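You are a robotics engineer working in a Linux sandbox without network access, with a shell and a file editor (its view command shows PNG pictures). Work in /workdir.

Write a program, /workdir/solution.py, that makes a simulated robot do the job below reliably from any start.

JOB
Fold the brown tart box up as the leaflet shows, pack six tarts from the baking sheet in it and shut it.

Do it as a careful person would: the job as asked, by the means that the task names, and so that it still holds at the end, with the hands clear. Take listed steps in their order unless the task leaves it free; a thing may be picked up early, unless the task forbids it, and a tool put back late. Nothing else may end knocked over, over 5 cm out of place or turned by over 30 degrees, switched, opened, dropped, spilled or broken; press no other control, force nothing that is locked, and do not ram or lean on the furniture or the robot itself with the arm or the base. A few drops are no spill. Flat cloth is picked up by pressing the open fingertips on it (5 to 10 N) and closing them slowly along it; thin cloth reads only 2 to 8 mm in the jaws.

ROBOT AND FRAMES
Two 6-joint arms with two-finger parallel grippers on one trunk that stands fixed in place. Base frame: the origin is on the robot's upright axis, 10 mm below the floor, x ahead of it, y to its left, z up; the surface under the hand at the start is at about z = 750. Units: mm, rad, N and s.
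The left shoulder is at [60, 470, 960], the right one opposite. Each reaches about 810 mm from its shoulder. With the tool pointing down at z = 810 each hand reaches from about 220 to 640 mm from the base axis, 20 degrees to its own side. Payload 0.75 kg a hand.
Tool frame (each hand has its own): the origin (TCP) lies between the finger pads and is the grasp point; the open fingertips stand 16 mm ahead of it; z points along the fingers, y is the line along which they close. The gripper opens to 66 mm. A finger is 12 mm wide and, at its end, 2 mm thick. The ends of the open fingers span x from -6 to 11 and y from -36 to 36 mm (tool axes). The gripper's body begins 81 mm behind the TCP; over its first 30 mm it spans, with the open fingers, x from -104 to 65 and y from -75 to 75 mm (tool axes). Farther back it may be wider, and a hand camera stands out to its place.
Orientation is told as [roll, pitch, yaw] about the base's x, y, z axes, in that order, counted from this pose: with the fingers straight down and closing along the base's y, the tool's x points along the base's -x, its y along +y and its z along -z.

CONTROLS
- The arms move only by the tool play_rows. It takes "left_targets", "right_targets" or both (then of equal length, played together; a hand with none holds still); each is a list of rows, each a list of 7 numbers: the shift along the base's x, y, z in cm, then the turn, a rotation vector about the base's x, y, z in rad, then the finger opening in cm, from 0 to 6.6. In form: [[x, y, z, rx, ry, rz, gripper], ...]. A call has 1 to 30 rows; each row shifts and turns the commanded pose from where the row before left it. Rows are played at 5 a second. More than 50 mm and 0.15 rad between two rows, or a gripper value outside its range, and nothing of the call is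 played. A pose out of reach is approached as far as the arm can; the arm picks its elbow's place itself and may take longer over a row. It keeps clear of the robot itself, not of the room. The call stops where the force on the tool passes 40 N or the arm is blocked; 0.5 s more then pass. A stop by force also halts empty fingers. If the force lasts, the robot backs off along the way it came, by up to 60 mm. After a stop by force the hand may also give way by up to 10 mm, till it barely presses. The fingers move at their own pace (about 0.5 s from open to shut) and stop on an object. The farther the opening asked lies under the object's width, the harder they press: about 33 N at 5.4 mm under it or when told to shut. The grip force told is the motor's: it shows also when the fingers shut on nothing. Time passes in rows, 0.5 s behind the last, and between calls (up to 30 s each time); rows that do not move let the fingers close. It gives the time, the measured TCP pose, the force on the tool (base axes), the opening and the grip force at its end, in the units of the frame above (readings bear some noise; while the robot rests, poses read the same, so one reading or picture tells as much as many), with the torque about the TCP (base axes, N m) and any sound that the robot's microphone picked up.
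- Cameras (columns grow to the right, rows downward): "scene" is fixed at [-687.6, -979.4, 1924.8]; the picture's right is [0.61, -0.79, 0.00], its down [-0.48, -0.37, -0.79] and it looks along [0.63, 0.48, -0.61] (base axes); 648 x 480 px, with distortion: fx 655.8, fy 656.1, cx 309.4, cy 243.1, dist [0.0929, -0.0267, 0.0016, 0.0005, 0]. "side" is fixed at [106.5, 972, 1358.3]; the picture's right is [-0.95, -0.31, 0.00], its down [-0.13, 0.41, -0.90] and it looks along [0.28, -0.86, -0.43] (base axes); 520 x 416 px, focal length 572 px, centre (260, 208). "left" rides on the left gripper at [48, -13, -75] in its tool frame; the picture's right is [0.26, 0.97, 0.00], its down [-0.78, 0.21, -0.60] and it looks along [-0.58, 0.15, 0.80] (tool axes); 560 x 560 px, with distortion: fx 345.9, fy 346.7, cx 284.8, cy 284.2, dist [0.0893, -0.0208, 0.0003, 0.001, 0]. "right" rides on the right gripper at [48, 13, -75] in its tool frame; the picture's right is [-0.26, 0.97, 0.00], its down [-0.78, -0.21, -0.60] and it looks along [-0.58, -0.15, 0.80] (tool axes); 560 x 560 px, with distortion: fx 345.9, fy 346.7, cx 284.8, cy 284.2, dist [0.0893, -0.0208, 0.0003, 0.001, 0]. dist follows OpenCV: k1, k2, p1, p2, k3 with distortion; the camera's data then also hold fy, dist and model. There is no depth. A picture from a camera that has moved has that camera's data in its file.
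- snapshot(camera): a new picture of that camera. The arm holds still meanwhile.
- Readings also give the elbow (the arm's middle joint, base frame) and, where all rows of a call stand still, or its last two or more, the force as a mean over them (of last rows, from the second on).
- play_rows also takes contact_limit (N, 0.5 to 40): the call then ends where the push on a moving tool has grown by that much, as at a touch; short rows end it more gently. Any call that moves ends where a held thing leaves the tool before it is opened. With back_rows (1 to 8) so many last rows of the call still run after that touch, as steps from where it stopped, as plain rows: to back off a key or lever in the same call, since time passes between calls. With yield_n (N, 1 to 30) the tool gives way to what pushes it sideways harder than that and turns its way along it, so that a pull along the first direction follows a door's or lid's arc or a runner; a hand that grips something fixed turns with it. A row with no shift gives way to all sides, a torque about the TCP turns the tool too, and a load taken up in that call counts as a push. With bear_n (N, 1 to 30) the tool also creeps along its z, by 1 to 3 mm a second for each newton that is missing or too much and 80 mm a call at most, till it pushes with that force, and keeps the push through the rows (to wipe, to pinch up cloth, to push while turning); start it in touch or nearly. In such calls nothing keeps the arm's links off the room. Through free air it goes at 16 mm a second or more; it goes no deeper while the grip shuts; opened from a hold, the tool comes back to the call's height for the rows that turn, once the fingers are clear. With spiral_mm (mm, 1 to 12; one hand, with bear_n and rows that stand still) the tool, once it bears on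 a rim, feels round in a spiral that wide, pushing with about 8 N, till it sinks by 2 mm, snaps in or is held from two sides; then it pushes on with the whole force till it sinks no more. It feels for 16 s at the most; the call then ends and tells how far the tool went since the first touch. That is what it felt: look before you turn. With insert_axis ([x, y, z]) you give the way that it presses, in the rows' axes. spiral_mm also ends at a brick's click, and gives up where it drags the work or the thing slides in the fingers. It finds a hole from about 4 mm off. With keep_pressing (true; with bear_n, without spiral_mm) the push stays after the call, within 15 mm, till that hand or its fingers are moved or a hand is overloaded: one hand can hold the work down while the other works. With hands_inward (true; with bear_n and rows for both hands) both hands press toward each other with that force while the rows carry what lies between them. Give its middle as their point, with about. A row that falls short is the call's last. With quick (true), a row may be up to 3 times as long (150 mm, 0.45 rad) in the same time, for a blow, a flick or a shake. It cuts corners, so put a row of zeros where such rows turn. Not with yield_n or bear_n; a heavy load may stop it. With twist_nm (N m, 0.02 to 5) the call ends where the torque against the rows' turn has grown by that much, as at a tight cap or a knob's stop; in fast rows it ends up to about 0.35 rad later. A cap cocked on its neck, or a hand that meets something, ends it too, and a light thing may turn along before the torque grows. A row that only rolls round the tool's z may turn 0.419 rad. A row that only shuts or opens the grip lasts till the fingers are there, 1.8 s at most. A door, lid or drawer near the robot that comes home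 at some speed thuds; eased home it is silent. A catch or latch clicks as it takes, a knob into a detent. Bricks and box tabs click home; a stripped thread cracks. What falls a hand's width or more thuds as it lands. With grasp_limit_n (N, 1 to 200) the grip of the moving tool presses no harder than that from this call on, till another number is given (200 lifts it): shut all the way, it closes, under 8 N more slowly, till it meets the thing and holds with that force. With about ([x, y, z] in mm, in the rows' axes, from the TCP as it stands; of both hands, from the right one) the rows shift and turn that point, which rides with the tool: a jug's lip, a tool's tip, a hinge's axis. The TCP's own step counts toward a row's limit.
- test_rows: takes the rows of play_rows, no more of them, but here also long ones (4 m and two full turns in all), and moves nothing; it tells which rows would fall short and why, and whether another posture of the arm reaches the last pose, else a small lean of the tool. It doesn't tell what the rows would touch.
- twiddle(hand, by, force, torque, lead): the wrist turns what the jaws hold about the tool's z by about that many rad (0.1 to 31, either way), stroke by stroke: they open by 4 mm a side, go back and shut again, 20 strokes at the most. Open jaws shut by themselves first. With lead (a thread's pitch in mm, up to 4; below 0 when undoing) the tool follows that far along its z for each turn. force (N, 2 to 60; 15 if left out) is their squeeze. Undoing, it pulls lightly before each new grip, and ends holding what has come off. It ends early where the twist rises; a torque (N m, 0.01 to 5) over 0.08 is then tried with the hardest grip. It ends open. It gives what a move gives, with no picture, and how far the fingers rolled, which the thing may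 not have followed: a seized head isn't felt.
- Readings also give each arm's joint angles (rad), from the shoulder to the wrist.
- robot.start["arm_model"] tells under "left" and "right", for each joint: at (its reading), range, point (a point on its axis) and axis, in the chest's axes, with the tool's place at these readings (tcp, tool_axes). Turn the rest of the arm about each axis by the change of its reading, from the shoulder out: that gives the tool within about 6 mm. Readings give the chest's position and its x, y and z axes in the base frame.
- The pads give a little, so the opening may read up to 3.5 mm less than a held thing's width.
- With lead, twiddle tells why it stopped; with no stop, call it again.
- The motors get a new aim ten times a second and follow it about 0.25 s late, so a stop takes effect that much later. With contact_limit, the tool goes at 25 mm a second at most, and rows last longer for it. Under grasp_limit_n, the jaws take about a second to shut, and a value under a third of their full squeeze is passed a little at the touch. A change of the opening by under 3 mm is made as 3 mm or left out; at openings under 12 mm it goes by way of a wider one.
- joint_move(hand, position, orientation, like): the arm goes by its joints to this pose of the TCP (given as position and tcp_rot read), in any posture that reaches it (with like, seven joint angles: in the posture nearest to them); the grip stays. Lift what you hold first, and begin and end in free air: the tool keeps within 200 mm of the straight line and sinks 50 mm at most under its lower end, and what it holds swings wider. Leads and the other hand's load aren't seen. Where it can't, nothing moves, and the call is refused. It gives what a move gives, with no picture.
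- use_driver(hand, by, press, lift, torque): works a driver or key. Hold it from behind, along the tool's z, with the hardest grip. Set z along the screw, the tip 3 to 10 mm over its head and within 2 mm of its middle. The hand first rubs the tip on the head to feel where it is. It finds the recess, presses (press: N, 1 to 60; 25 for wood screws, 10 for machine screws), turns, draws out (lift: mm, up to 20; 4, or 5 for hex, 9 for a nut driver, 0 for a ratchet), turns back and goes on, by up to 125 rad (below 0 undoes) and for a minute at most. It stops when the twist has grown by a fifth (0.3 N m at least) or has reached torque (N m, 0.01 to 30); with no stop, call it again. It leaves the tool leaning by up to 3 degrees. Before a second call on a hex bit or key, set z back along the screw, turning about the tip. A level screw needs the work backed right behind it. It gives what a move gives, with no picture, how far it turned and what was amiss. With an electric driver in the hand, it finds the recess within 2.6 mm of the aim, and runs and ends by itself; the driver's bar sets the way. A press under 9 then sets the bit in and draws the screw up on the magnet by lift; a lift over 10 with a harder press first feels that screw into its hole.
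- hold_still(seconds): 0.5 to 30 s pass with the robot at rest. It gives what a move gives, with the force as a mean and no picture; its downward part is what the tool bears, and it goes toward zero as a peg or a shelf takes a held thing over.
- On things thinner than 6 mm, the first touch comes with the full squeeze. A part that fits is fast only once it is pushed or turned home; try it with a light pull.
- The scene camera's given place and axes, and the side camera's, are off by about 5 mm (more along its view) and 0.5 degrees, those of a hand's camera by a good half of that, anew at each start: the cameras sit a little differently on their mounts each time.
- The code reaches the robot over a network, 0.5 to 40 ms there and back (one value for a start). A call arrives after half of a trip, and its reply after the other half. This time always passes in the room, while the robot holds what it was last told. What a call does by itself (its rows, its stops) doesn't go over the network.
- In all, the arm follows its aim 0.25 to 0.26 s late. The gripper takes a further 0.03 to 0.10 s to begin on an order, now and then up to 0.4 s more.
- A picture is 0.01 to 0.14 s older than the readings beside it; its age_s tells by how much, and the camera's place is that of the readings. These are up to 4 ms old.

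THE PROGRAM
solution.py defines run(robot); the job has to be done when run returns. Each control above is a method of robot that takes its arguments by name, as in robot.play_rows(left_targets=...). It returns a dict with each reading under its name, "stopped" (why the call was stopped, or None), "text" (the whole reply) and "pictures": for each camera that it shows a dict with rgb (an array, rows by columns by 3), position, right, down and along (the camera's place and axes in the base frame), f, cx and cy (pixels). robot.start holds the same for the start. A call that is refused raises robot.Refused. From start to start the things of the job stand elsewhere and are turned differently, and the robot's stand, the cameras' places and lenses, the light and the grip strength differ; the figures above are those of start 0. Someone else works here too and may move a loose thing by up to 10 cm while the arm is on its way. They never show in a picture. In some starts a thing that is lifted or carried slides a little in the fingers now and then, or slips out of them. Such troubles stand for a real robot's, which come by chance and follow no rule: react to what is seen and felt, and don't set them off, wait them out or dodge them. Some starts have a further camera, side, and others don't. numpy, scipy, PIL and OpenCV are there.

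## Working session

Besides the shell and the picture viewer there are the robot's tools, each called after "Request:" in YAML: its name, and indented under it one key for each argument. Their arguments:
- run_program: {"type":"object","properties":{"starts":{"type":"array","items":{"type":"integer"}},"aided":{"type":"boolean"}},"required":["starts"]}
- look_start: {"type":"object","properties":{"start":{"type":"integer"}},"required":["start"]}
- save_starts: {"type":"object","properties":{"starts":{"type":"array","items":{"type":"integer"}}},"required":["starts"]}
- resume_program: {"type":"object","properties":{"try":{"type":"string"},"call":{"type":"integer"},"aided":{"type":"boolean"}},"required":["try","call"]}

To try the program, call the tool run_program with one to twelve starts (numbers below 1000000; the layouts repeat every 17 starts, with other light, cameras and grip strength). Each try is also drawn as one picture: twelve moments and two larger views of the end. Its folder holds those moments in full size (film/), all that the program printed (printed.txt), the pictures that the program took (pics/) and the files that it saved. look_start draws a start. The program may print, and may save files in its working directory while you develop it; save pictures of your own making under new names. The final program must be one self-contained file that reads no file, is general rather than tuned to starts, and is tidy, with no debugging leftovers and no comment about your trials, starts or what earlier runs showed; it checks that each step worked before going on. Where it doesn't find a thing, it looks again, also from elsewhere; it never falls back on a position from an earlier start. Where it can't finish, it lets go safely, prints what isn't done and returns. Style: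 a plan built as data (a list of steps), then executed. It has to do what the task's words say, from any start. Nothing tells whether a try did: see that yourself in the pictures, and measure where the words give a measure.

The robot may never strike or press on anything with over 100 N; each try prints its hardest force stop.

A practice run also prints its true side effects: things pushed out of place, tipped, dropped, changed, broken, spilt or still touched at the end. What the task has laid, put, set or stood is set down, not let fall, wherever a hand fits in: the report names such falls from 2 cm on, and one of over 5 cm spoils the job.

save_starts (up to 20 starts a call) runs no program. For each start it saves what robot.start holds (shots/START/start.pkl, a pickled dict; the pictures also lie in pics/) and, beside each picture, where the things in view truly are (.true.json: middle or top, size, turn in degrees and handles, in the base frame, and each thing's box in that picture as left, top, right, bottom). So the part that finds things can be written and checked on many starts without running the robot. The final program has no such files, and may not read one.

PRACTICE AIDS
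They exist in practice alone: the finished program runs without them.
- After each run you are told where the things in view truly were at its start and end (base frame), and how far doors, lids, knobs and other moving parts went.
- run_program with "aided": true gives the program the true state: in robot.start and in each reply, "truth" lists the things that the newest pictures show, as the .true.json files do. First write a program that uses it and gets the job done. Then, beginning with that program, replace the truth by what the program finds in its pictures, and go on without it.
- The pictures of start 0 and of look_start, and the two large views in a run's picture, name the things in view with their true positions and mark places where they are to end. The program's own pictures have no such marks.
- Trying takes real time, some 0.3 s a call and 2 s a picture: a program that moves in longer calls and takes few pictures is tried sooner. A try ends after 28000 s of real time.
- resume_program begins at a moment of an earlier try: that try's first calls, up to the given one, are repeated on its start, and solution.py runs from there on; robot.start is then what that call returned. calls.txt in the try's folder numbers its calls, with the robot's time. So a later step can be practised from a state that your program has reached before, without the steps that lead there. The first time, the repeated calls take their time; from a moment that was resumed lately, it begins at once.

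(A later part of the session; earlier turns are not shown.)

```bash
cd /workdir && cat src/e_bench.py src/z_dev.py dev/r2.py dev/r5.py dev/mk.sh
```

```text
# ---------------------------------------------------------------- moving among things

def block(*spans):
    return np.array(list(itertools.product(*(np.linspace(a, b, int((b - a) / 40) + 2) for a, b in spans))))


HAND_BODY = np.r_[block((-30, 30), (-75, 75), (-151, -97)), block((-106, -40), (-22, 22), (-151, -104)),
                  block((40, 65), (-25, 25), (-111, -84)), block((-30, 30), (-32, 32), (-246, -190))]


def hand_points(pose):
    return pose.p + np.r_[HAND_BODY, finger(pose.gap, 1, step=36), finger(pose.gap, -1, step=36)] @ pose.R.T


def aimed(place, target, yaw):
    """An open hand at the place whose camera has the target in clear view."""
    way = unit(target - 50 * heading(yaw) - place)
    return Pose(place, tool(yaw, np.degrees(np.arccos(-way[2])), np.degrees(np.arctan2(way[1], way[0]))), 66)


class Bench(Mover):
    """The robot at its table: it knows the room and the box, and finds ways clear of them."""

    def __init__(self, robot):
        super().__init__(robot)
        self.left, self.right = self.arms["left"], self.arms["right"]
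        self.room, self.box, self.first_views = Room(745.0), None, {}
        for arm in self.arms.values():
            picture = self.robot.snapshot(camera=arm.name)["pictures"][arm.name]
            arm.find_mount(picture)
            self.first_views[arm.name] = View(picture, arm)
            self.anchor(arm)

    def other(self, arm):
        return self.left if arm is self.right else self.right

    def clearance(self, arm, q, gap, over_sheet=SHEET_HEIGHT):
        """How far the hand is from the things on the table and from the robot's own deck."""
        _, _, tcp, R = arm.links(q)
        as_read = hand_points(Pose(tcp + TCP_TO_TIPS * R[:, 2], R, gap))
        return min(self.room.clearance(hand_points(replace(arm.tips(q), gap=gap)), over_sheet),
                   np.maximum(as_read[:, 0] - ROBOT_FRONT, as_read[:, 2] - ROBOT_DECK).min(),
                   np.maximum(np.hypot(*(as_read - arm.shoulder).T[:2]) - 105, as_read[:, 2] - 1030).min())

    def free_air(self, arm, q):
        points = hand_points(arm.tips(q))
        gaps = [self.clearance(arm, q, arm.gap), points[:, 2].min() - self.room.level - 10,
                cdist(points, hand_points(self.other(arm).tips())).min() - 20]
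        if self.box:
            card = self.box.cloud()
            gaps.append(np.maximum(cdist(points[:, :2], card[:, :2]) - 20, points[:, 2:] - card[:, 2]).min())
        return min(gaps)

    def travel(self, arm, pose, near=USUAL_POSTURE):
        """Go to the pose by the joints, with the arm raised on the way as far as is needed."""
        if not arm.anchored:
            self.anchor(arm)
        start, goal = arm.planned, arm.solve(pose, near)
        wanted = min(25, self.free_air(arm, start), self.free_air(arm, goal)) - 3
        routes = []
        for lift in (0, 0.1, 0.2, 0.35, 0.5):
            raised = [np.clip(q - lift * vec(0, 1, 0.3, 0, 0, 0), *JOINT_RANGE.T) for q in (start, goal)] if lift else []
            route = [start, *raised, goal]
            room = min(self.free_air(arm, q) for a, b in zip(route, route[1:])
                       for q in np.linspace(a, b, int(np.abs(b - a) @ [12, 12, 10, 4, 4, 2]) + 2))
            routes.append((room, -lift, route))
            if room >= wanted:
                break
        self.swing(arm, max(routes)[2], pose)

    def park(self, arm):
        pose = Pose(vec(300, -400 * arm.side, self.room.level + 260), tool(20 * arm.side), 66)
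        if np.linalg.norm(arm.goal.p - pose.p) > 40:
            self.travel(arm, pose)

    def back_off(self):
        """Let go, and lift both hands clear of whatever they are at."""
        for _, arm in itertools.product(range(4), (self.right, self.left)):
            here = arm.tips()
            if here.p[2] < self.room.level + 170:
                eased = here.up(4, gap=min(arm.gap + 8, 66))
                clear = eased.back(45).up(15)
                with contextlib.suppress(Stopped, Unreachable):
                    self.glide(arm, eased, clear, clear.up(max(self.room.level + 190 - clear.p[2], 0)), speed=10, grasp_limit_n=200)

    def picture(self, arm):
        self.take(self.robot.hold_still(seconds=0.5))
        return View(self.robot.snapshot(camera=arm.name)["pictures"][arm.name], arm)

    def views_from(self, arm, poses):
        for pose in poses:
            try:
                self.travel(arm, pose)
                yield self.picture(arm)
            except Stopped:
                self.back_off()

    def foreseen(self, arm, pose):
        """The edges of the box that the camera would have in view from the pose."""
        view = copy.copy(self.first_views[arm.name])
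        view.eye, view.axes = arm.camera(arm.solve(pose, USUAL_POSTURE))
        return view.edges(self.box, 1)

    def comfortable(self, arm, pose):
        try:
            q = arm.solve(pose, USUAL_POSTURE)
        except Unreachable:
            return False
        return arm.ease(q) > 10 and self.free_air(arm, q) > 20

    # ------------------------------------------------------------ the first look round

    def overviews(self, arm):
        places = {"right": ((230, -250, 0), (330, -520, 80), (240, -480, 0), (370, -90, -90), (260, -60, 10)),
                  "left": ((330, 420, -70), (250, 300, 0), (270, 100, 0), (400, 120, 50))}
        return [Pose(vec(x, y, self.room.level + 290), tool(yaw), 66) for x, y, yaw in places[arm.name]]

    def calibration_poses(self, arm, count):
        """Poses as unlike each other as can be, from which much of the blank's outline is seen."""
        options = []
        for x, y, height, yaw in itertools.product((250, 340, 430), range(-550, 351, 100), (130, 250), range(-135, 136, 45)):
            place = vec(x, y, self.room.level + height)
            along = np.clip(0.6 * self.box.local(place)[1], -200, 90)
            pose = aimed(place, self.box.origin + along * heading(self.box.yaw + 90), yaw)
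            if pose.R[2, 2] < -cos(48) and self.comfortable(arm, pose):
                q = arm.solve(pose, USUAL_POSTURE)
                if abs(q[3]) < 1.6 and abs(q[5]) < 2.2 and looseness(self.foreseen(arm, pose).slope).trace() < 2.5:
                    options.append((q * [3, 1.5, 1.5, 1.5, 1.5, 1], pose))
        chosen = options[:1]
        while len(chosen) < min(count, len(options)):
            chosen.append(max(options, key=lambda option: min(np.linalg.norm(option[0] - q) for q, _ in chosen)))
        return [pose for _, pose in sorted(chosen, key=lambda option: option[0][5])]

    def find_blank(self, views):
        """The best of the places at which the pictures may show the flat blank."""
        places = [(merit(place, [view]), place) for view in views
                  for place in likely_places(Box(vec(350, -200, self.room.level), 0), view) if sight_blank(view, place)]
        if not places:
            raise Failed("the flat box is not to be seen")
        return max(places, key=lambda place: place[0])[1]

    def survey(self):
        """Look round, and once more if the pictures do not agree, as when a thing has been moved meanwhile."""
        with contextlib.suppress(Failed):
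            return self.look_round()
        self.look_round()

    def look_round(self):
        """Find the blank, calibrate both arms on its outline, and map the table."""
        views, sightings, self.box = [], [], None
        for arm in (self.right, self.left):
            self.park(self.other(arm))
            first = list(self.views_from(arm, self.overviews(arm)))
            self.box = self.box or self.find_blank(first)
            for view in itertools.chain(first, self.views_from(arm, self.calibration_poses(arm, 9))):
                views.append(view)
                if sighting := sight_blank(view, self.box):
                    sightings.append(sighting)
                    self.box, _ = calibrate(self.arms, self.box, sightings)
        for reach in (12, 4):
            sightings = [sighting for view in views if (sighting := sight_blank(view, self.box, reach))]
            self.box, misfits = calibrate(self.arms, self.box, sightings)
        dbg('survey', self.box.origin, round(self.box.yaw, 1), [sum(s.view.arm is a for s in sightings) for a in (self.right, self.left)], np.sort(misfits)[-4:])  # DEV
        if min(sum(each.view.arm is arm for each in sightings) for arm in self.arms.values()) < 6 or misfits.max() > 15:
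            raise Failed("the pictures of the flat box do not agree")
        for view in views:
            view.eye, view.axes = view.arm.camera(view.q)
        room = Room(self.box.origin[2])
        room.chart(views, self.box)
        self.room = room


# ---------------------------------------------------------------- DEV ONLY
import os, pickle, time, traceback, builtins
np.set_printoptions(precision=1, suppress=True, linewidth=200)
def short(n):
    if not n.startswith('brown'): return n
    return n[15:].replace('left','far').replace('right','near').replace('lid ','') or 'floor'
def abbr(k): return {'front wall':'c1','wall top':'c2','inner wall':'c3','back wall':'c4'}.get(k) or (''.join(w[0] for w in k.split()).upper() if ' ' in k else k)
class Logger:
    def __init__(s,robot):
        s._r=robot; s.start=robot.start; s.Refused=robot.Refused; s._f=open('log.pkl','wb'); s.n=0; s.truth={}; s.old={}; s._put('start',{},robot.start)
    def _put(s,name,kw,o):
        for t in o.get('truth',[]): s.truth[short(t['name'])]=t
        s.tarts=[t for t in o.get('truth',[]) if t['name']=='tart']
        for l in o['text'].split('\n') if name not in ('start','snapshot') else []:
            if l and not l.startswith(('left_','right_','clock','chest','right joints','left joints','stops so')): dbg(f'#{s.n} TEXT',l[:130])
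        e={k:v for k,v in o.items() if k not in('pictures','text')}
        e['pictures']={c:{**p,'rgb':cv2.imencode('.jpg',p['rgb'],[1,97,cv2.IMWRITE_JPEG_SAMPLING_FACTOR,cv2.IMWRITE_JPEG_SAMPLING_FACTOR_444])[1]} for c,p in o.get('pictures',{}).items()}
        pickle.dump((name,kw,e),s._f); s._f.flush()
    def __getattr__(s,name):
        def f(**kw):
            s.n+=1
            o=getattr(s._r,name)(**kw); s._put(name,kw,o); return o
        return f
    def state(s):
        if 'floor' not in s.truth: return ''
        b=s.truth['floor']; now={k:round(t['now']) for k,t in s.truth.items() if 'now' in t}; now['box']=(*map(int,b['centre'][:2]),round((b['yaw'])%360-180))+((b['tilt'],) if b['tilt'] else ()); old=s.old; s.old=now
        return ' '.join(f"{abbr(k)}={v}".replace(' ','') for k,v in now.items() if old.get(k,0)!=v)
_dbg=open('dbg.txt','w')
def dbg(*a): _dbg.write(' '.join(map(str,a))+'\n'); _dbg.flush()
def true_box(T,z):
    b=T['floor']; box=Box(vec(*b['centre'][:2],z),b['yaw']%360-180)
    for k in PANELS: box.angles[k]=T.get(k,{}).get('now',0.0)
    return box
_det=open('det.txt','w')
_dbg0=dbg
def det(*a): _det.write(' '.join(map(str,a))+'\n'); _det.flush()
def dbg(*a): _dbg0(*a); det(*a)
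def _off(s,box):
    if 'floor' not in s.robot.truth: return ''
    B=true_box(s.robot.truth,box.origin[2]); return f"off {B.local(box.origin)[:2].round()} {box.yaw-B.yaw:.0f}"
def _report(s,box,views,creases):
    T=s.robot.truth; tr=lambda k:T.get(k,{}).get('now',0.0); s.robot.state()
    dbg(f'#{s.robot.n} look',box.origin[:2].round(),round(box.yaw),'%.0f/%.0f'%agreement(box,views),s.off(box),*[f"{abbr(k)}={box.angles[k]:.0f}"+(f"({tr(k):.0f})" if T else '') for k in CREASES if k in creases or T and abs(box.angles[k]-tr(k))>6])
def _show(s,a,move):
    n=s.number; t=a.tips(); R=turn(Z,s.box.yaw)
    if move.poses: det(f"   #{s.robot.n} {a.name[0]}{n}",s.box.local(t.p).round(),'e',((t.p-a.goal.p)@R).round(),'F',(a.force@R).round(),f'g {a.gap:.0f}/{a.goal.gap:.0f} {a.grip:.0f}',s.robot.state())
Folder.off,Folder.report,Folder.show=_off,_report,_show
def save_state(m,k):
    pickle.dump(dict(n=m.robot.n,k=k,next=PLAN[min(k,len(PLAN)-1)].name,box=(m.box.origin,m.box.yaw,m.box.angles),room={a:np.float16(b) if a[:4]=='from' else b for a,b in vars(m.room).items() if a!='grid'},
      arms={h:(a.errors,a.lag,a.lag_covariance) for h,a in m.arms.items()},truth=m.robot.truth),open(f'state{k}.pkl','wb'))
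def load_state(m,S):
    m.box=Box(*S['box']); m.room=Room(S['room']['level']); vars(m.room).update({a:np.float32(b) if a[:4]=='from' else b for a,b in S['room'].items()})
    for h,a in m.arms.items(): a.errors[:],a.lag,a.lag_covariance=S['arms'][h]
def dev_run(robot,last=99):
    import glob
    first=0; L=Logger(robot); S=None
    if robot.start['clock']>1:
        key=np.r_[robot.start['left_position'],robot.start['right_position'],robot.start['clock']]
        d,f=min((np.abs(np.load(f)-key)@[1,1,1,1,1,1,.01],f) for f in glob.glob('/workdir/runs/*/key*.npy'))
        S=pickle.load(open(f.replace('key','state').replace('npy','pkl'),'rb')); first=S['k']; L.n=S['n']; L.truth={**S['truth'],**L.truth}; dbg('resumed',f[14:],round(d,1)); pickle.dump(S,open('first.pkl','wb')); pickle.dump(S,open('state1.pkl','wb'))
    m=WORKER(L); t0=time.time(); c0=time.process_time()
    if S:
        load_state(m,S)
        if 'next' in S: first=[s.name for s in PLAN].index(S['next'])
        elif first>14: first+=1
        if first>15: m.lock(LOCKED_TRAY)
        if first>22: m.empty=False
    for k,step in list(enumerate(PLAN))[first:last+1]:
        dbg(f'-- {k} {step.name} #{L.n} t={m.reply["clock"]:.0f}')
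        try: step.action(m,*step.details)
        except Failed as e: dbg('FAILED',e); break
        save_state(m,k+1); np.save(f'key{k+1}.npy',np.r_[m.reply['left_position'],m.reply['right_position'],m.reply['clock']])
    dbg(f'end #{L.n} t={m.reply["clock"]:.0f} real {time.time()-t0:.0f} cpu {time.process_time()-c0:.0f}')
def _rt(s,tarts):
    o=''
    if s.robot.tarts:
        B=true_box(s.robot.truth,s.robot.truth['floor']['foot_top_z'][0])
        o=' '.join('(%.0f,%.0f,%.0f%s)'%(*B.local(np.array(t['centre'])),f",T{t['tilt']}" if t['tilt'] else '') for t in s.robot.tarts if within_walls(B.local(np.array(t['centre'])))>0 or t['tilt'])
    dbg(f'#{s.robot.n} tarts',len(tarts)); det('   in',*[s.box.local(t)[:2].round() for t in tarts],'|',*[f'{x*100:.0f}' for x in SCORES],'| true',o)
Packer.report_tarts=_rt
WORKER=Packer
def run(robot): dev_run(robot)
def run(robot): dev_run(robot,14)
cd /workdir; cat src/[a-z]_*.py $(for f in "$@"; do echo dev/$f; done) > solution.py
```

```bash
cd /workdir && cat dev/e15.py; cat src/b_box.py; cat dev/sum.py dev/det.sh dev/ed.py
```

```text
def run(robot):
    L=Logger(robot); m=Packer(L); m.survey(); save_state(m,1); a=m.right
    def tipz(S):
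        t=a.tips(); o=turn(Z,m.box.yaw)@heading(S.outward); s=np.sign(t.R[:,1]@o)*a.gap/2*t.R[:,1]
        c=vec(*PANELS[name].crease,0)
        return [vec((m.box.local(p)-c)@heading(S.outward),m.box.local(p)[2]) for p in (t.p-s,t.p+s)]
    def go(tag,poses,speed=15,sq=13):
        if poses: m.glide(a,*[m.box.place(p) for p in poses],speed=speed,grasp_limit_n=sq)
        else: m.take(L.hold_still(seconds=1.5))
        i,o=tipz(S)
        if tag: det(f"{tag} in {i[0]:.1f} {i[1]:.1f} out {o[0]:.1f} {o[1]:.1f} Fz {a.force[2]:.0f} g {a.gap:.1f} {a.grip:.0f} a {L.truth.get(name,{}).get('now',-9)}")
        return i,o
    for name in ('far side','near side'):
        for sq in (9,13):
            try:
                m.prepare(lambda an:fold_face(an,name,174,57))
                P=PANELS[name]; S=Stroke(P.crease,P.outward,P.length,0,57); S.inside=65.5-S.length; gap=65.5; out=heading(S.outward)
                edge=by_finger(S.crease+S.length*out+0.5*Z,tool((S.outward+90)%180,-6,S.outward),gap,-out)
                before,after=edge.moved(11*out),edge.moved(-5*out)
                det('==',name,sq)
                m.perform([Move('right',[before.up(75)],glance={}),Move('right',[before.up(7)],10)])
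                i,o=go('touch',[before,replace(before,force=-8*Z)],3); dz=o[1]
                go('',[before.up(dz+3)],3); i,o=go('hover',[before.up(dz+1)],1)
                go('nudge',[after.up(dz+1)],2)
                S.crease=S.crease-4.5*out+dz*Z
                go('p18',[S.pose(-4.5,gap,18,leaning=0.3)],4); i,o=go('p25',[S.pose(-4.5,gap,25,leaning=0.3)],4); z0=o[1]
                for k in range(14):
                    t,sh=-4.5+0.5*k,min(1,0.3+0.15*k)
                    i,o=go(f't{t}',[S.pose(t,gap,25,leaning=sh)]); z0=min(z0,o[1])
                    if o[1]>z0+0.45: break
                go('close',[S.pose(t,gap,25,12,sh)]*2,sq=sq); go('wait',[])
                for d in (3,6,9):
                    go(f'+{d}',[S.pose(t+d,gap,25,12,1)],sq=sq)
                go('wait',[]); go('wait',[])
                go('',[S.pose(0,66,4),S.pose(0,66).up(10),S.pose(0,66).up(75)],10)
                m.look({})
            except (Stopped,Failed) as e: det('!!',e); m.back_off(); m.look({})


# ---------------------------------------------------------------- the box

CARD = 3.0


@dataclass
class Panel:
    """A face of the flat blank: the face it hangs on, a point of that crease, the way out from it, its outline."""
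    parent: str
    crease: tuple
    outward: float
    outline: list

    @property
    def length(self):
        return max((np.array(self.outline) - self.crease) @ heading(self.outward)[:2])


def mirrored(points):
    return [(-x, y) for x, y in reversed(points)]


def blank():
    """The faces in the box's frame: x toward the far side, y toward the front, origin under the floor's middle."""
    def both(half):
        return half + mirrored(half)

    panels = {
        "floor": Panel("", (0, 0), 0, both([(106.4, -81.6), (106.4, 81.6)])),
        "front wall": Panel("floor", (0, 81.6), 90, both([(108, 81.6), (108, 132.7)])),
        "wall top": Panel("front wall", (0, 132.7), 90, both([(104.2, 132.7), (103.8, 139.4)])),
        "inner wall": Panel("wall top", (0, 139.4), 90, both([(103.8, 139.4), (101.1, 186.8)])),
        "back wall": Panel("floor", (0, -81.6), -90, both([(106.5, -132.6), (106.5, -81.6)])),
        "lid": Panel("back wall", (0, -132.6), -90, both([(102.2, -285.6), (102.2, -132.6)])),
        "flap": Panel("lid", (0, -285.6), -90, both([(85.6, -328), (97.3, -285.6)])),
    }
    for name, sign in (("far", 1), ("near", -1)):
        def place(points):
            return points if sign > 0 else mirrored(points)

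        ear = [(109.5, 78.2), (155.6, 78.2), (155.6, 116.5), (145.8, 136.1), (109.5, 136.1)]
        wing = [(102.2, -278.8), (145, -262), (145, -186), (136, -168.3), (125.2, -152.3), (112.9, -141.4), (102.2, -138.4)]
        side = [(106.4, -78.2), (157.6, -78.2), (157.6, 78.2), (106.4, 78.2)]
        panels[name + " side"] = Panel("floor", (106.4 * sign, 20 - 20 * sign), 90 - 90 * sign, place(side))
        panels[name + " front ear"] = Panel(name + " side", (106.4 * sign, 78.2), 90, place(ear))
        panels[name + " back ear"] = Panel(name + " side", (106.4 * sign, -78.2), -90,
                                           place([(x, -y) for x, y in reversed(ear)]))
        panels[name + " wing"] = Panel("lid", (102.2 * sign, -224), 90 - 90 * sign, place(wing))
    return panels


PANELS = blank()
SIDES, WINGS = ("far side", "near side"), ("far wing", "near wing")
EARS = ("far front ear", "near front ear", "far back ear", "near back ear")
LOCKED_TRAY = dict.fromkeys((*SIDES, *EARS[:2], "front wall", "wall top", "inner wall"), 90.0)
BEARING_POINTS = np.array([(x * side, y, 0) for x, y in ((100, 75), (100, -75), (30, -210)) for side in (-1, 1)])


@dataclass
class Box:
    """Where the box is, and how far each crease is folded, in degrees."""
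    origin: np.ndarray
    yaw: float
    angles: dict = field(default_factory=lambda: dict.fromkeys(PANELS, 0.0))

    def folded(self, folds):
        return replace(self, angles={**self.angles, **folds})

    def bent(self, locked):
        """The creases that may stand at any angle; folding a side bends its ears a little."""
        return [name for name, panel in PANELS.items() if name not in locked
                and (self.angles[name] > 5 or name in EARS and self.angles[panel.parent] > 60)]

    def place(self, pose):
        """The pose, given in the box's frame, in the base frame."""
        R = turn(Z, self.yaw)
        return replace(pose, p=self.origin + R @ pose.p, R=R @ pose.R, force=R @ pose.force)

    def local(self, point):
        return (point - self.origin) @ turn(Z, self.yaw)

    def frames(self):
        """For each face, the rotation and shift that take its flat coordinates to the base frame."""
        frames = {"floor": (turn(Z, self.yaw), self.origin)}
        for name, panel in PANELS.items():
            if panel.parent:
                R, t = frames[panel.parent]
                fold, pivot = turn(heading(panel.outward - 90), self.angles[name]), vec(*panel.crease, CARD / 2)
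                frames[name] = (R @ fold, t + R @ (pivot - fold @ pivot))
        return frames

    def hinges(self, frames):
        """A point on each crease, and its axis."""
        hinges = [(frames[panel.parent], panel) for panel in PANELS.values() if panel.parent]
        return (np.array([t + R @ vec(*panel.crease, CARD / 2) for (R, t), panel in hinges]),
                np.array([R @ heading(panel.outward - 90) for (R, _), panel in hinges]))

    def corners(self):
        return {name: t + np.array(PANELS[name].outline) @ R[:, :2].T for name, (R, t) in self.frames().items()}

    def cloud(self):
        """Points spread over the edges and the diagonals of all faces."""
        return np.concatenate([np.linspace(a, b, int(np.linalg.norm(b - a) / 35) + 1, endpoint=False)
                               for corners in self.corners().values() for a, b in itertools.combinations(corners, 2)]
                              + list(self.corners().values()))

    def card_behind(self, eye, points):
        """How far beyond each point the line of sight first meets card."""
        nearest = np.full(len(points), np.inf)
        for name, (R, t) in self.frames().items():
            start, way = (eye - t) @ R, (points - eye) @ R
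            corners = np.array(PANELS[name].outline)
            normals = (np.roll(corners, -1, 0) - corners) @ [[0, -1], [1, 0]]
            for level in (0, CARD):
                share = (level - start[2]) / way[:, 2]
                inside = (normals @ (start[:2] + share[:, None] * way[:, :2]).T
                          <= (normals * corners).sum(1)[:, None]).all(0)
                nearest = np.where(inside & (share > 0), np.minimum(nearest, share), nearest)
        return (nearest - 1) * np.linalg.norm(points - eye, axis=1)
"""sum.py [NNN] [from [to]]: one line per step"""
import sys,glob,re,os
n=sys.argv[1] if len(sys.argv)>1 and sys.argv[1]!='-' else sorted(os.listdir('/workdir/runs'))[-1][:3]
lo=int(sys.argv[2]) if len(sys.argv)>2 else 0; hi=int(sys.argv[3]) if len(sys.argv)>3 else 99
for d in sorted(glob.glob(f'/workdir/runs/{n}*')):
    print('==',d[14:]); out=[]; k=-1
    for l in open(d+'/dbg.txt'):
        l=re.sub(r' +',' ',l.strip())
        if m:=re.match(r'-- (\d+) .* #(\d+) t=(\d+)',l):
            k=int(m[1])
            if lo<=k<=hi: out.append(f'\n{k}#{m[2]}:')
            continue
        if not lo<=k<=hi and not l.startswith(('end','FAILED')): continue
        if m:=re.match(r'#(\d+) look \[(.*?)\] (-?\d+) (\d+)/(\d+) ?(?:off \[ ?(\S+) (\S+) ?\] (\S+))?(.*)',l):
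            s=m[9].strip(); s=re.sub(r'(\w+)=(-?\d+)\((-?\d+)\)',lambda x:f'{x[1]}={x[3]}' if abs(int(x[2])-int(x[3]))<4 else x[0],s)
            if k>14: s=re.sub(r' ?c[23]=\S+','',s).strip()
            if m[6] and (max(abs(float(m[6])),abs(float(m[7])))>7.5 or abs(float(m[8]))>1.5): s+=f' OFF({m[6]},{m[7]},{m[8]})'
            if int(m[4])<.65*int(m[5]): s+=f' {m[4]}/{m[5]}'
            out.append(s+';')
        elif l.startswith('glance'):
            m=re.search(r'(\d+)/(\d+)',l)
            if int(m[1])<.3*int(m[2])-3: out.append('gl'+m[0])
        elif m:=re.match(r'place (\S+) -> (\S+) \[ ?(\S+) (\S+) ?\] (\S+) (\w+)',l): out.append(f'mv({m[1]}>{m[2]} {float(m[3]):.0f},{float(m[4]):.0f},{m[5]})' if m[6]=='True' else f'stay({m[1]})')
        elif 'TEXT' in l:
            m=re.search(r'(\d+(?:\.\d)?) N',l); c=l.split()[0]
            if 'left the tool' in l: continue
            out.append(f'{c}!{m[1]}N' if m and 'stop' in l else f'{c} '+l.split('TEXT')[1].strip()[:40])
        elif m:=re.match(r'#\d+ tarts (\d+)',l): out.append('T'+m[1])
        elif l.startswith(('grips','held','set [','loose')): continue
        elif l.startswith('!! tart'): out.append('TART:'+l[18:50])
        elif l.startswith('!!'): out.append('BACK' if 'force' in l else 'BACK'+l[20:45])
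        else: out.append(l)
    print(' '.join(out).strip())
# det.sh run from_call to_call
awk -v a=$2 -v b=$3 '{ if (match($0,/#[0-9]+/)) n=substr($0,RSTART+1,RLENGTH-1)+0; if (n>=a && n<=b) print }' /workdir/runs/$1/det.txt | tr -s ' ' | sed 's/\.0,/,/g; s/\.0\]/]/g; s/\. / /g; s/\.\]/]/g; s/\[ /[/g; s/-0 /0 /g; s/-0\]/0]/g' | cut -c1-150
"""ed(file, old, new): exact replacement that must match once; cut(file, start, end, new)"""
import glob
def _p(f): return glob.glob(f'/workdir/src/{f}_*.py')[0] if len(f)==1 else '/workdir/'+f
def ed(f,old,new,n=1):
    s=open(_p(f)).read(); assert s.count(old)==n or (n==0 and old in s),(f,s.count(old),old[:70]); open(_p(f),'w').write(s.replace(old,new))
def cut(f,a,b,new):
    s=open(_p(f)).read(); assert s.count(a)==1,(f,s.count(a),a); i=s.index(a); j=s.index(b,i+len(a)) if b else len(s); open(_p(f),'w').write(s[:i]+new+s[j:])
```

```bash
cd /workdir && ls runs | grep '^070'; d=$(ls -d runs/070* | head -1); grep -v '^ *#\|glance\|place' $d/det.txt | head -75 | cut -c1-80
```

```text
070_start21
070_start22
survey [ 341.  -240.6  736.6] -24.5 [13, 10] [3.6 4.2 5.3 5.6]
== far side 9
touch in -3.4 6.7 out 61.4 -0.3 Fz 16 g 65.2 0 a 0.0
hover in -3.8 7.2 out 61.7 0.3 Fz 3 g 65.9 0 a 0.0
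nudge in -17.4 8.7 out 48.2 2.1 Fz -5 g 65.9 0 a -0.0
p18 in -19.6 4.2 out 45.8 -0.3 Fz 22 g 65.5 0 a -0.0
p25 in -19.5 3.9 out 45.5 -0.5 Fz 28 g 65.2 0 a -0.0
t-4.5 in -19.5 3.9 out 45.5 -0.5 Fz 28 g 65.2 0 a -0.0
t-4.0 in -19.5 3.5 out 45.9 -0.4 Fz 26 g 65.5 0 a -0.0
t-3.5 in -19.6 3.3 out 45.8 -0.1 Fz 26 g 65.5 0 a -0.0
t-3.0 in -19.6 2.3 out 45.8 -0.2 Fz 22 g 65.5 0 a 0.0
t-2.5 in -19.6 2.3 out 45.8 -0.2 Fz 28 g 65.5 0 a 0.0
t-2.0 in -20.0 2.3 out 45.9 0.5 Fz 25 g 65.9 0 a 0.0
close in -19.7 2.4 out 45.5 0.7 Fz 26 g 65.2 8 a 0.0
wait in -19.7 2.4 out 45.5 0.7 Fz 26 g 65.2 8 a 0.0
+3 in -19.8 2.4 out 45.0 3.3 Fz 25 g 64.8 8 a 3.1
+6 in -19.8 2.5 out 44.9 6.5 Fz 25 g 64.8 8 a 6.6
+9 in -19.7 2.8 out 44.3 10.1 Fz 24 g 64.4 9 a 10.3
wait in -19.8 2.6 out 44.2 10.0 Fz 24 g 64.4 8 a 10.5
wait in -19.9 2.6 out 44.1 10.0 Fz 24 g 64.4 9 a 10.5
== far side 13
touch in -3.1 6.8 out 61.8 -0.0 Fz 14 g 65.2 0 a 0.6
hover in -3.7 8.6 out 61.9 2.1 Fz 3 g 65.9 0 a 0.6
nudge in -17.3 9.7 out 48.3 3.2 Fz -5 g 65.9 0 a 0.4
p18 in -16.8 7.2 out 48.3 2.7 Fz 29 g 65.2 0 a -0.1
p25 in -16.8 6.8 out 48.3 2.8 Fz 30 g 65.2 0 a -0.1
t-4.5 in -16.9 6.8 out 48.1 2.8 Fz 30 g 65.2 0 a -0.1
t-4.0 in -17.1 6.3 out 48.3 2.8 Fz 27 g 65.5 0 a -0.1
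t-3.5 in -17.0 5.9 out 48.4 2.7 Fz 27 g 65.5 0 a -0.1
t-3.0 in -17.1 5.2 out 48.4 2.9 Fz 28 g 65.5 0 a -0.1
t-2.5 in -17.2 4.4 out 48.3 2.9 Fz 25 g 65.5 0 a -0.1
t-2.0 in -17.6 3.9 out 48.3 2.7 Fz 24 g 65.9 0 a -0.1
t-1.5 in -17.3 3.5 out 48.2 2.7 Fz 26 g 65.5 0 a -0.1
t-1.0 in -17.4 2.8 out 48.1 2.7 Fz 25 g 65.5 0 a -0.1
t-0.5 in -17.5 2.7 out 48.4 2.9 Fz 25 g 65.9 0 a -0.1
t0.0 in -17.7 2.5 out 48.1 3.2 Fz 26 g 65.9 0 a 0.0
close in -17.4 2.5 out 38.0 2.7 Fz 28 g 55.4 6 a -0.0
wait in -17.4 2.5 out 38.0 2.7 Fz 27 g 55.4 6 a -0.0
+3 in -17.5 2.6 out 36.0 5.1 Fz 26 g 53.6 0 a 0.0
+6 in -17.4 2.5 out 35.3 7.5 Fz 23 g 52.9 0 a 0.0
+9 in -17.4 2.6 out 34.7 9.8 Fz 23 g 52.6 0 a 0.0
wait in -17.5 2.7 out 34.6 10.0 Fz 23 g 52.6 0 a 0.0
wait in -17.5 2.7 out 34.6 10.0 Fz 23 g 52.6 0 a 0.0
!! there is no room for the hands
!! there is no room for the hands
```

```bash
cd /workdir && cat src/h_tarts.py; cat dev/t4.py
```

```text
# ---------------------------------------------------------------- the tarts

TART_RADIUS, TART_TOP, TART_GRIP, BOX_HEIGHT, CARRYING_HEIGHT = 27.0, 25.0, 3.0, 55.0, 64.0
SLOTS = np.array([(x, y, TART_TOP - 2) for y in (-34, 26) for x in (59, -59, 0)])


def likeness_to_tart(view, grid, cell, in_box):
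    """How clearly, on most sides, the picture shows a tart round each point of the grid: in the box by its bright rim,
    elsewhere by being more orange than its surroundings."""
    red, green, blue = cv2.split(view.rgb)
    ridges = cv2.dilate(cv2.morphologyEx(np.log(green + 20), cv2.MORPH_TOPHAT, np.ones((7, 7))), np.ones((3, 3)))
    seen, orange, ridges = view.sample(grid, (red - blue) / (red + blue + 60), ridges)
    seen = cv2.erode(np.float32(seen & (unit(view.eye - grid)[..., 2] > 0.6)), np.ones((5, 5)))
    orange = cv2.GaussianBlur(orange, (0, 0), 1.2 / cell)

    def rings(image, *radii):
        return np.array([[cv2.warpAffine(image, np.c_[np.eye(2), -radius / cell * heading(way)[:2]], image.shape[::-1])
                          for way in np.arange(0, 360, 22.5)] for radius in radii])

    sides = np.where(in_box, 0.6 * (rings(ridges, 22.5, 25).max(0) - rings(ridges, 12, 15).mean(0)),
                     rings(orange, 18.5, 21.5).max(0) - rings(orange, 27, 31).min(0))
    in_view = rings(seen, 18, 31).min(0) > 0.99
    return np.where(in_view.sum(0) >= 13, np.sort(np.where(in_view, sides, 1), 0)[1:7].mean(0), np.nan)


def tarts_in(views, box, centre, span, cell=2.0):
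    """The middles of the tarts' tops that the pictures show round the centre, the clearest first."""
    steps = np.arange(-span, span + 1, cell)
    grid = vec(*centre[:2], box.origin[2] + TART_TOP) + np.stack(np.meshgrid(steps, steps, 0, indexing="ij"), -1)[:, :, 0]
    local = box.local(grid)
    in_box, on_card = within_walls(local) > 16, (np.abs(local + 110 * Y) < (125, 215, 100)).all(-1)
    maps = np.reshape([likeness_to_tart(view, grid, cell, in_box) for view in views], (-1, *in_box.shape))
    likeness, tarts = np.nansum(maps, 0) / np.maximum(np.isfinite(maps).sum(0), 1) * (in_box | ~on_card), []
    SCORES.clear()  # DEV
    while likeness.max() > 0.065:
        peak = grid[np.unravel_index(likeness.argmax(), likeness.shape)]
        near = np.linalg.norm(grid - peak, axis=-1) < 40
        tarts.append(np.average(grid[near], 0, np.maximum(likeness[near] - 0.7 * likeness.max(), 0)))
        SCORES.append(likeness.max())  # DEV
        likeness[near] = 0
    return np.reshape(tarts, (-1, 3))
SCORES = []  # DEV


def tart_grip(top, yaw, tilt, gap):
    R = tool(yaw, tilt, yaw)
    return Pose(top + (11 - abs(tilt) / 15) * R[:, 2], R, gap)


def within_walls(points):
    """How far points in the box's frame lie inside its walls."""
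    return np.minimum(105 - np.abs(points[..., 0]), 75 - np.abs(points[..., 1] + 1.5))


def packing_and_shutting(angles, tilt):
    """The moves that decide where the box has to stand, if the hand may lean so far to reach its back row."""
    grips = [tart_grip(slot, -60 if slot[0] >= 0 else -85, tilt if slot[1] < 0 else tilt - 16, 60) for slot in SLOTS]
    return [Move("left", [pose]) for grip in grips for pose in (grip, grip.up(CARRYING_HEIGHT))] + shut_lid(angles)


class Packer(Folder):
    """Finds the tarts and sets them in the box with the left hand."""

    def bring_near(self):
        """Put the box as near to the left hand as there is room for."""
        for tilt in (22, 28, 34, 40):
            with contextlib.suppress(Failed):
                self.prepare(lambda angles: packing_and_shutting(angles, tilt))
                return self.park(self.right)
        raise Failed("the left hand cannot reach into the box")

    def view_of(self, target, side):
        """A picture of the spot from a little to one side, or None if the left hand cannot get there."""
        way = target - self.left.shoulder
        yaw = np.degrees(np.arctan2(way[1], way[0])) + 15 * side
        poses = [aimed(target + 190 * Z - short * heading(yaw) + 40 * side * heading(yaw - 90), target, yaw)
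                 for short in range(50, 300, 30)]
        return next(self.views_from(self.left, [pose for pose in poses if self.comfortable(self.left, pose)][:2]), None)

    def packed_tarts(self, set_down):
        """The tarts in the box; one that was set down there and is not made out is taken to be at its slot."""
        views = list(filter(None, [self.view_of(self.box.origin, side) for side in (-1, 1)]))
        if not self.glance(self.left, {}):
            self.look({})
            self.bring_near()
            views = list(filter(None, [self.view_of(self.box.origin, side) for side in (-1, 1)]))
        tarts = tarts_in(views, self.box, self.box.origin, 150)
        tarts = tarts[within_walls(self.box.local(tarts)) > 0]
        self.report_tarts(tarts)  # DEV
        slots = self.slots()[sorted(set_down)]
        unseen = slots[cdist(slots, tarts).min(1, initial=1000) > 35]
        return np.r_[tarts, unseen[:max(len(set_down) - len(tarts), 0)]]

    def loose_tarts(self, tried):
        """The tarts outside the box: look at the sheet, and farther round till one is seen that has not been tried."""
        sheet = self.room.grid[self.room.from_sheet < 0].mean(0)
        between, views = (sheet + self.box.origin) / 2, []
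        for targets in ([sheet] * 2, [sheet + 110 * heading(way) for way in (-90, 0, 90, 180)],
                        [between + 170 * heading(way) for way in (0, 180)]):
            views += filter(None, map(self.view_of, targets, itertools.cycle((-1, 1))))
            tarts = tarts_in(views, self.box, between, 400)
            tarts = tarts[np.minimum(self.room.at(self.room.from_edge, tarts), self.room.at(self.room.from_leaflet, tarts)) > 12]
            dbg('  loose', len(tarts), *[f'{x*100:.0f}' for x in SCORES])  # DEV
            if (cdist(tarts, tried) > 15).all(1).any():
                break
        return tarts

    def slots(self):
        return self.box.origin + SLOTS @ turn(Z, self.box.yaw).T

    def fit_of(self, grip, others):
        """How much room, up to 5 mm, the left hand has in this grip on a tart."""
        try:
            postures = [self.left.solve(pose, USUAL_POSTURE) for pose in (grip, grip.up(CARRYING_HEIGHT))]
        except Unreachable:
            return -1000
        points = grip.p + np.r_[HAND_BODY, finger(grip.gap, 1, step=4), finger(grip.gap, -1, step=4)] @ grip.R.T
        local = self.box.local(points)
        walls = within_walls(local) if within_walls(self.box.local(grip.p)) > 0 else -10 - within_walls(local)
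        beside = cdist(points[:, :2], others[:, :2]).min(1, initial=1000) - TART_RADIUS
        return min(5, *[self.left.ease(q) / 4 for q in postures], self.clearance(self.left, postures[0], grip.gap, 0),
                   np.maximum(walls, local[:, 2] - BOX_HEIGHT).min() + 5, np.maximum(beside, local[:, 2] - TART_TOP).min())

    def grips(self, tart, slot, others):
        """The hand's yaw at the tart and at the slot, and the tilt that it keeps on the way."""
        options = []
        for tilt in range(-6, 43, 3):
            fits, yaws = zip(*[max((self.fit_of(tart_grip(top, yaw, tilt, gap), others) - abs(yaw + 50) / 100, yaw)
                                   for yaw in range(-140, 41, 10)) for top, gap in ((tart, 66), (slot, 61))])
            options.append((min(fits) - abs(tilt) / 10, *yaws, tilt))
        fit, *angles = max(options)
        dbg('  grips', tart[:2].round(), round(fit), angles)  # DEV
        if fit < -8:
            raise Unreachable
        return angles

    def lower(self, pose, move):
        """Bring the hand down to the pose, making up for what it is off on the way."""
        move(pose.up(26), 7)
        move(pose.moved(np.clip(self.left.goal.p - self.left.tips().p, -6, 6)), 4)

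    def carry(self, pose, speed):
        """Move the tart in the jaws; a stop ends that only if the tart is gone or the stop comes again."""
        for _ in range(3):
            with contextlib.suppress(Stopped):
                self.left.goal = replace(self.left.goal, gap=0)
                self.glide(self.left, replace(pose, gap=0), speed=speed, holding=True, grasp_limit_n=TART_GRIP)
                if self.left.gap > TART_RADIUS:
                    return
            if self.left.gap < TART_RADIUS:
                break
        raise Stopped("the tart cannot be carried on")

    def transfer(self, tart, slot, others):
        """Take a tart, after a look from close by, and set it down at the slot."""
        arm, (first_yaw, last_yaw, tilt) = self.left, self.grips(tart, slot, others)
        self.travel(arm, tart_grip(tart, first_yaw, tilt, 66).back(75))
        seen = [each for each in tarts_in([self.picture(arm)], self.box, tart, 70, 1) if np.linalg.norm(each - tart) < 20]
        if not seen:
            raise Stopped("the tart is not where it was")
        tart = seen[0]
        self.lower(tart_grip(tart, first_yaw, tilt, 66), lambda pose, speed: self.glide(arm, pose, speed=speed))
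        held = (tart - arm.tips().p) @ arm.goal.R * (1, 0, 1)
        self.carry(arm.goal, 40)
        self.take(self.robot.hold_still(seconds=1))
        dbg('  held', tart[:2].round(), held.round(), 'gap', arm.gap, arm.grip, f'{SCORES[-1]:.2f}')  # DEV
        self.empty, way = False, []
        for top, yaw in zip(np.linspace(tart, slot, 40), np.linspace(first_yaw, last_yaw, 40)):
            R = tool(yaw, tilt, yaw)
            way.append(Pose(top - R @ held, R, 0))
        outside = [pose for pose in way if within_walls(self.box.local(pose.p)) < -50][-1:]
        for pose in (way[0].up(32), *[pose.up(height) for pose in outside for height in (32, CARRYING_HEIGHT)]):
            self.carry(pose, 12)
        if not outside:
            self.carry(way[0].up(CARRYING_HEIGHT), 12)
        self.carry(way[-1].up(CARRYING_HEIGHT), 12)
        self.lower(way[-1], self.carry)
        dbg('  set', self.box.local(arm.tips().p + arm.tips().R @ held).round(), 'gap', arm.gap, arm.grip)  # DEV
        free = replace(arm.goal, gap=min(arm.gap + 10, 66))
        self.glide(arm, free, free, speed=40)
        self.glide(arm, free.up(20), free.up(CARRYING_HEIGHT), speed=6)

    def pack(self):
        """Set tarts in the free slots, those that lie astray in the box first, till all six are in their places."""
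        self.bring_near()
        set_down, tried = set(), np.empty((0, 3))
        for _ in range(18):
            tarts = self.packed_tarts(set_down)
            waiting = np.flatnonzero((cdist(tarts, self.slots()).min(1) > 16) & (cdist(tarts, tried) > 10).all(1))
            if not len(waiting):
                if len(tarts) >= len(SLOTS):
                    return
                loose = self.loose_tarts(tried)
                waiting, tarts = np.argsort((cdist(loose, tried) < 15).sum(1), kind="stable"), np.r_[loose, tarts]
            for number in waiting[:1]:
                others, tried = np.delete(tarts, number, 0), np.r_[tried, tarts[[number]]]
                space = cdist(self.slots(), others).min(1, initial=2 * TART_RADIUS - 6)
                try:
                    if space.max() > 2 * TART_RADIUS - 14:
                        self.transfer(tarts[number], self.slots()[space.argmax()], others)
                        set_down.add(space.argmax())
                except (Stopped, Unreachable) as why:
                    dbg('  !! tart:', repr(why))  # DEV
                    self.back_off()
        raise Failed("not all six tarts are seen in the box")
"""offline: walk through the plan with nominal angles, print the placements"""
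from S import *
import S
S.dbg=lambda *a:None
side=[20,33,55,83]; SEQ={1:[{'far side':a} for a in side],2:[{'near side':a} for a in side],**{3+i:[{e:82}] for i,e in enumerate(EARS)},
7:[{'wall top':12},{'wall top':18}],8:[{'inner wall':9},{'inner wall':18},{'inner wall':25}],9:[{'wall top':40,'inner wall':30}],10:[{'wall top':56}],11:[{'front wall':17},{'front wall':38}],12:[{}],13:[{}],
14:[{'front wall':90,'wall top':83,'inner wall':97,'far side':90,'near side':90}],15:[{'far wing':a} for a in (22,40,65,96)],16:[{'near wing':a} for a in (22,40,65,96)],17:[{'flap':a} for a in (22,40,55)],18:[{}],19:[{}],20:[{'back wall':36}],21:[{}]}
for d in sys.argv[1:] or SURVEYS:
    m=offline(d,None if d in SURVEYS else 1); out=[d[4:],f'({m.box.origin[0]:.0f},{m.box.origin[1]:.0f},{m.box.yaw:.0f})']; t0=time.time()
    def perform(way): p=m.aimed_at; m.box=Box(p.origin,p.yaw,m.box.angles); out.append(f'{k}:({p.origin[0]:.0f},{p.origin[1]:.0f},{p.yaw:.0f})')
    m.perform=perform; m.look=lambda *a:None
    for k,step in enumerate(s for s in PLAN if s.action in (Folder.fold,Bench.survey)):
        least=99
        for ch in SEQ.get(k,[]):
            try: mv=m.prepare(step.details[0])
            except Failed: mv=step.details[0](m.box.angles)
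            least=min(least,m.margin(mv,m.box)); m.box.angles.update(ch)
        if least<8: out.append(f'[{k}!{least:.0f}]')
    m.park=lambda a:None; m.bring_near()
    S.dbg=lambda *a:out.append(f'{a[2]}{a[3]}'.replace(' ','')) if 'grips' in a[0] else None
    V=surveyed(d)[1]; T=np.unique([t['centre'] for v in V for t in v.truth if t['name']=='tart'],axis=0); T[:,2]=m.room.level+25; T=T[np.argsort(-np.linalg.norm(T-m.left.shoulder,axis=1))]
    for i,s in enumerate(m.box.origin+SLOTS@turn(Z,m.box.yaw).T):
        try: m.grips(T[i],s,np.delete(T,i,0))
        except Unreachable: out.append('UNR')
        T[i]=s
    print(out[0],*out[-9:],round(time.time()-t0),'s')
```

```bash
cd /workdir && python3 dev/sum.py 069 7 11 | sed 's/ OFF([^)]*)//g; s/mv([^)]*)/mv/g' | grep -v '^end' | cut -c1-170 | head -80
```

```text
== 069_start17
7#449: c2=7 c3=-1; c2=15 c3=7(2); 
8#484: c2=16(11) c3=3(8); mv c2=18(11) c3=1(8); c2=22(10) c3=1(15); c2=19(9) c3=9(21); c2=20(9) c3=12(24); 
9#563: c2=31(19) c3=36(49); 
10#587: c2=32(21) c3=59(70); 
11#610: mv c1=-0 c2=30(21) c3=61(70); c1=20 c2=45(22) c3=47(70); c1=31 c2=29(22) c3=63(70); c1=45 c2=32(22) c3=58(69); FAILED the fold does not hold end #998 t=1971 real 
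== 069_start18
7#444: c2=7 c3=1; c2=17 c3=3; 
8#479: c2=16(11) c3=6(10); mv c2=16(11) c3=10; c2=18(10) c3=11(17); c2=22(10) c3=11(22); c2=25(10) c3=14(30); 
9#558: c2=43(17) c3=27(53); 
10#581: c2=42(18) c3=49(72); 
11#604: c1=0 c2=37(18) c3=53(72); c1=21 c2=35(18) c3=55(72); c1=39; FAILED the box is not to be seen end #783 t=1540 real 1493 cpu 115
== 069_start19
FAILED the fold does not hold end #587 t=1069 real 917 cpu 72
== 069_start20
7#475: mv c2=0 c3=0; c2=8 c3=-1; c2=18 c3=5(-1); 
8#526: mv c2=18 c3=3(-1); c2=12 c3=14(10); c2=10 c3=16; c2=10 c3=20; c2=15(9) c3=21(25); 
9#605: mv c2=17(9) c3=20(25); c2=37(17) c3=30(48); 
10#643: c2=48(22) c3=42(65); 
11#666: c1=18 c2=48(23) c3=40(65); mv c1=15 c2=52(22) c3=34(65) NFE=94(86); c1=28 c2=53(23) c3=38(65) NFE=92(86); c1=44 c2=51(23) c3=36(63) NFE=94(87); FAILED the fold do
== 069_start21
7#755: mv c2=0 c3=0; c2=5(0) c3=-6(-0); c2=0 c3=-0; c2=11 c3=-1; mv c2=11 c3=-1; c2=20 c3=-1; 
8#852: c2=13 c3=10; mv c2=19(13) c3=5(10); c2=23(11) c3=4(16); c2=25(10) c3=7(22); c2=20(10) c3=18(27); 
9#931: c2=42(25) c3=27(45); 
10#954: c2=46(29) c3=45(62); 
11#977: c1=-0 c2=41(29) c3=49(62); c1=0 c2=38(29) c3=52(62); mv c1=-0 c2=40(29) c3=50(62); c1=0 c2=39(29) c3=51(62); c1=21 c2=36(30) c3=55(62); c1=42; FAILED the box is n
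== 069_start22
FAILED the fold does not hold end #558 t=1184 real 1067 cpu 69
== 069_start23
7#665: mv c2=0 c3=0; c2=13(9) c3=-6(-1); c2=18 c3=-1; 
8#715: mv c2=18 c3=-1; c2=3(12) c3=17(6); c2=11 c3=15; c2=16(10) c3=12(18); mv c2=19(10) c3=9(18); c2=24(10) c3=9(26); 
9#809: c2=40(20) c3=28(48); 
10#833: c2=45(22) c3=46(69); 
11#856: c1=-0 c2=35(22) c3=57(69); mv c1=0 c2=32(22) c3=59(69); c1=22 c2=42(22) c3=51(69); c1=38; FAILED the fold does not hold end #1591 t=3180 real 3002 cpu 191
== 069_start24
FAILED the box is not to be seen end #548 t=1104 real 1105 cpu 89
== 069_start25
7#400: c2=15(1) c3=1(14); c2=22(2) c3=9(28); 
8#433: c2=15(0) c3=23(37); c2=17(0) c3=26(44); 
9#465: c2=22(3) c3=46(65); 
10#488: c2=32(3) c3=56(85); 
11#511: c1=16 c2=33(4) c3=56(85); mv c1=15 c2=29(3) c3=62(85); c1=32 c2=27(4) c3=64(85); c1=47 c2=19(3) c3=64(80); FAILED the fold does not hold end #938 t=1847 real 1935
== 069_start26
7#596: c2=12 c3=3(-1); #623!51N BACK c2=22 c3=0; 
8#631: c2=12 c3=4(-0); c2=7(11) c3=6(0); c2=11 c3=9; c2=18(10) c3=7(14); c2=19(10) c3=7(15); c2=16(8) c3=10(16); c2=13(8) c3=13(17); 
9#743: c2=38(22) c3=26(44); 
10#767: c2=54(34) c3=35(58); 
11#791: c1=20 c2=55(34) c3=33(58); mv c1=15 c2=47(34) c3=43(58) NBE=76(82); c1=33 c2=22(34) c3=67(56); FAILED the fold does not hold end #1143 t=2299 real 2240 cpu 159
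== 069_start27
7#559: mv c2=0 c3=0; c2=11 c3=-1; c2=21 c3=-0; 
8#607: c2=3(11) c3=12(2); c2=10 c3=10; c2=16(10) c3=10(16); c2=23(10) c3=3(19); c2=20(10) c3=9(22); 
9#687: c2=43(27) c3=23(42); 
10#711: #725!46N BACK c2=46(35) c3=34(47); c2=49(38) c3=40(52); 
11#755: c1=0 c2=52(38) c3=36(52); c1=0 c2=49(38) c3=39(52); c1=0 c2=48(38) c3=40(52); c1=0 c2=51(38) c3=36(52); c1=17 c2=48(38) c3=42(52); mv c1=17 c2=46(38) c3=43(52); c
== 069_start28
7#469: c2=12 c3=3(-1); c2=17 c3=3(-1); 
8#504: c2=12 c3=13(9); mv c2=12 c3=9; c2=16(11) c3=13(17); c2=16(10) c3=15(20); c2=19(10) c3=12(23); 
9#583: c2=45(25) c3=23(44); 
10#607: c2=51(32) c3=40(58); 
11#630: c1=18 c2=42(33) c3=48(58); c1=32 NBE=86(80); mv c1=31 NBE=86(80); c1=50; end #1310 t=2501 real 2368 cpu 119
```

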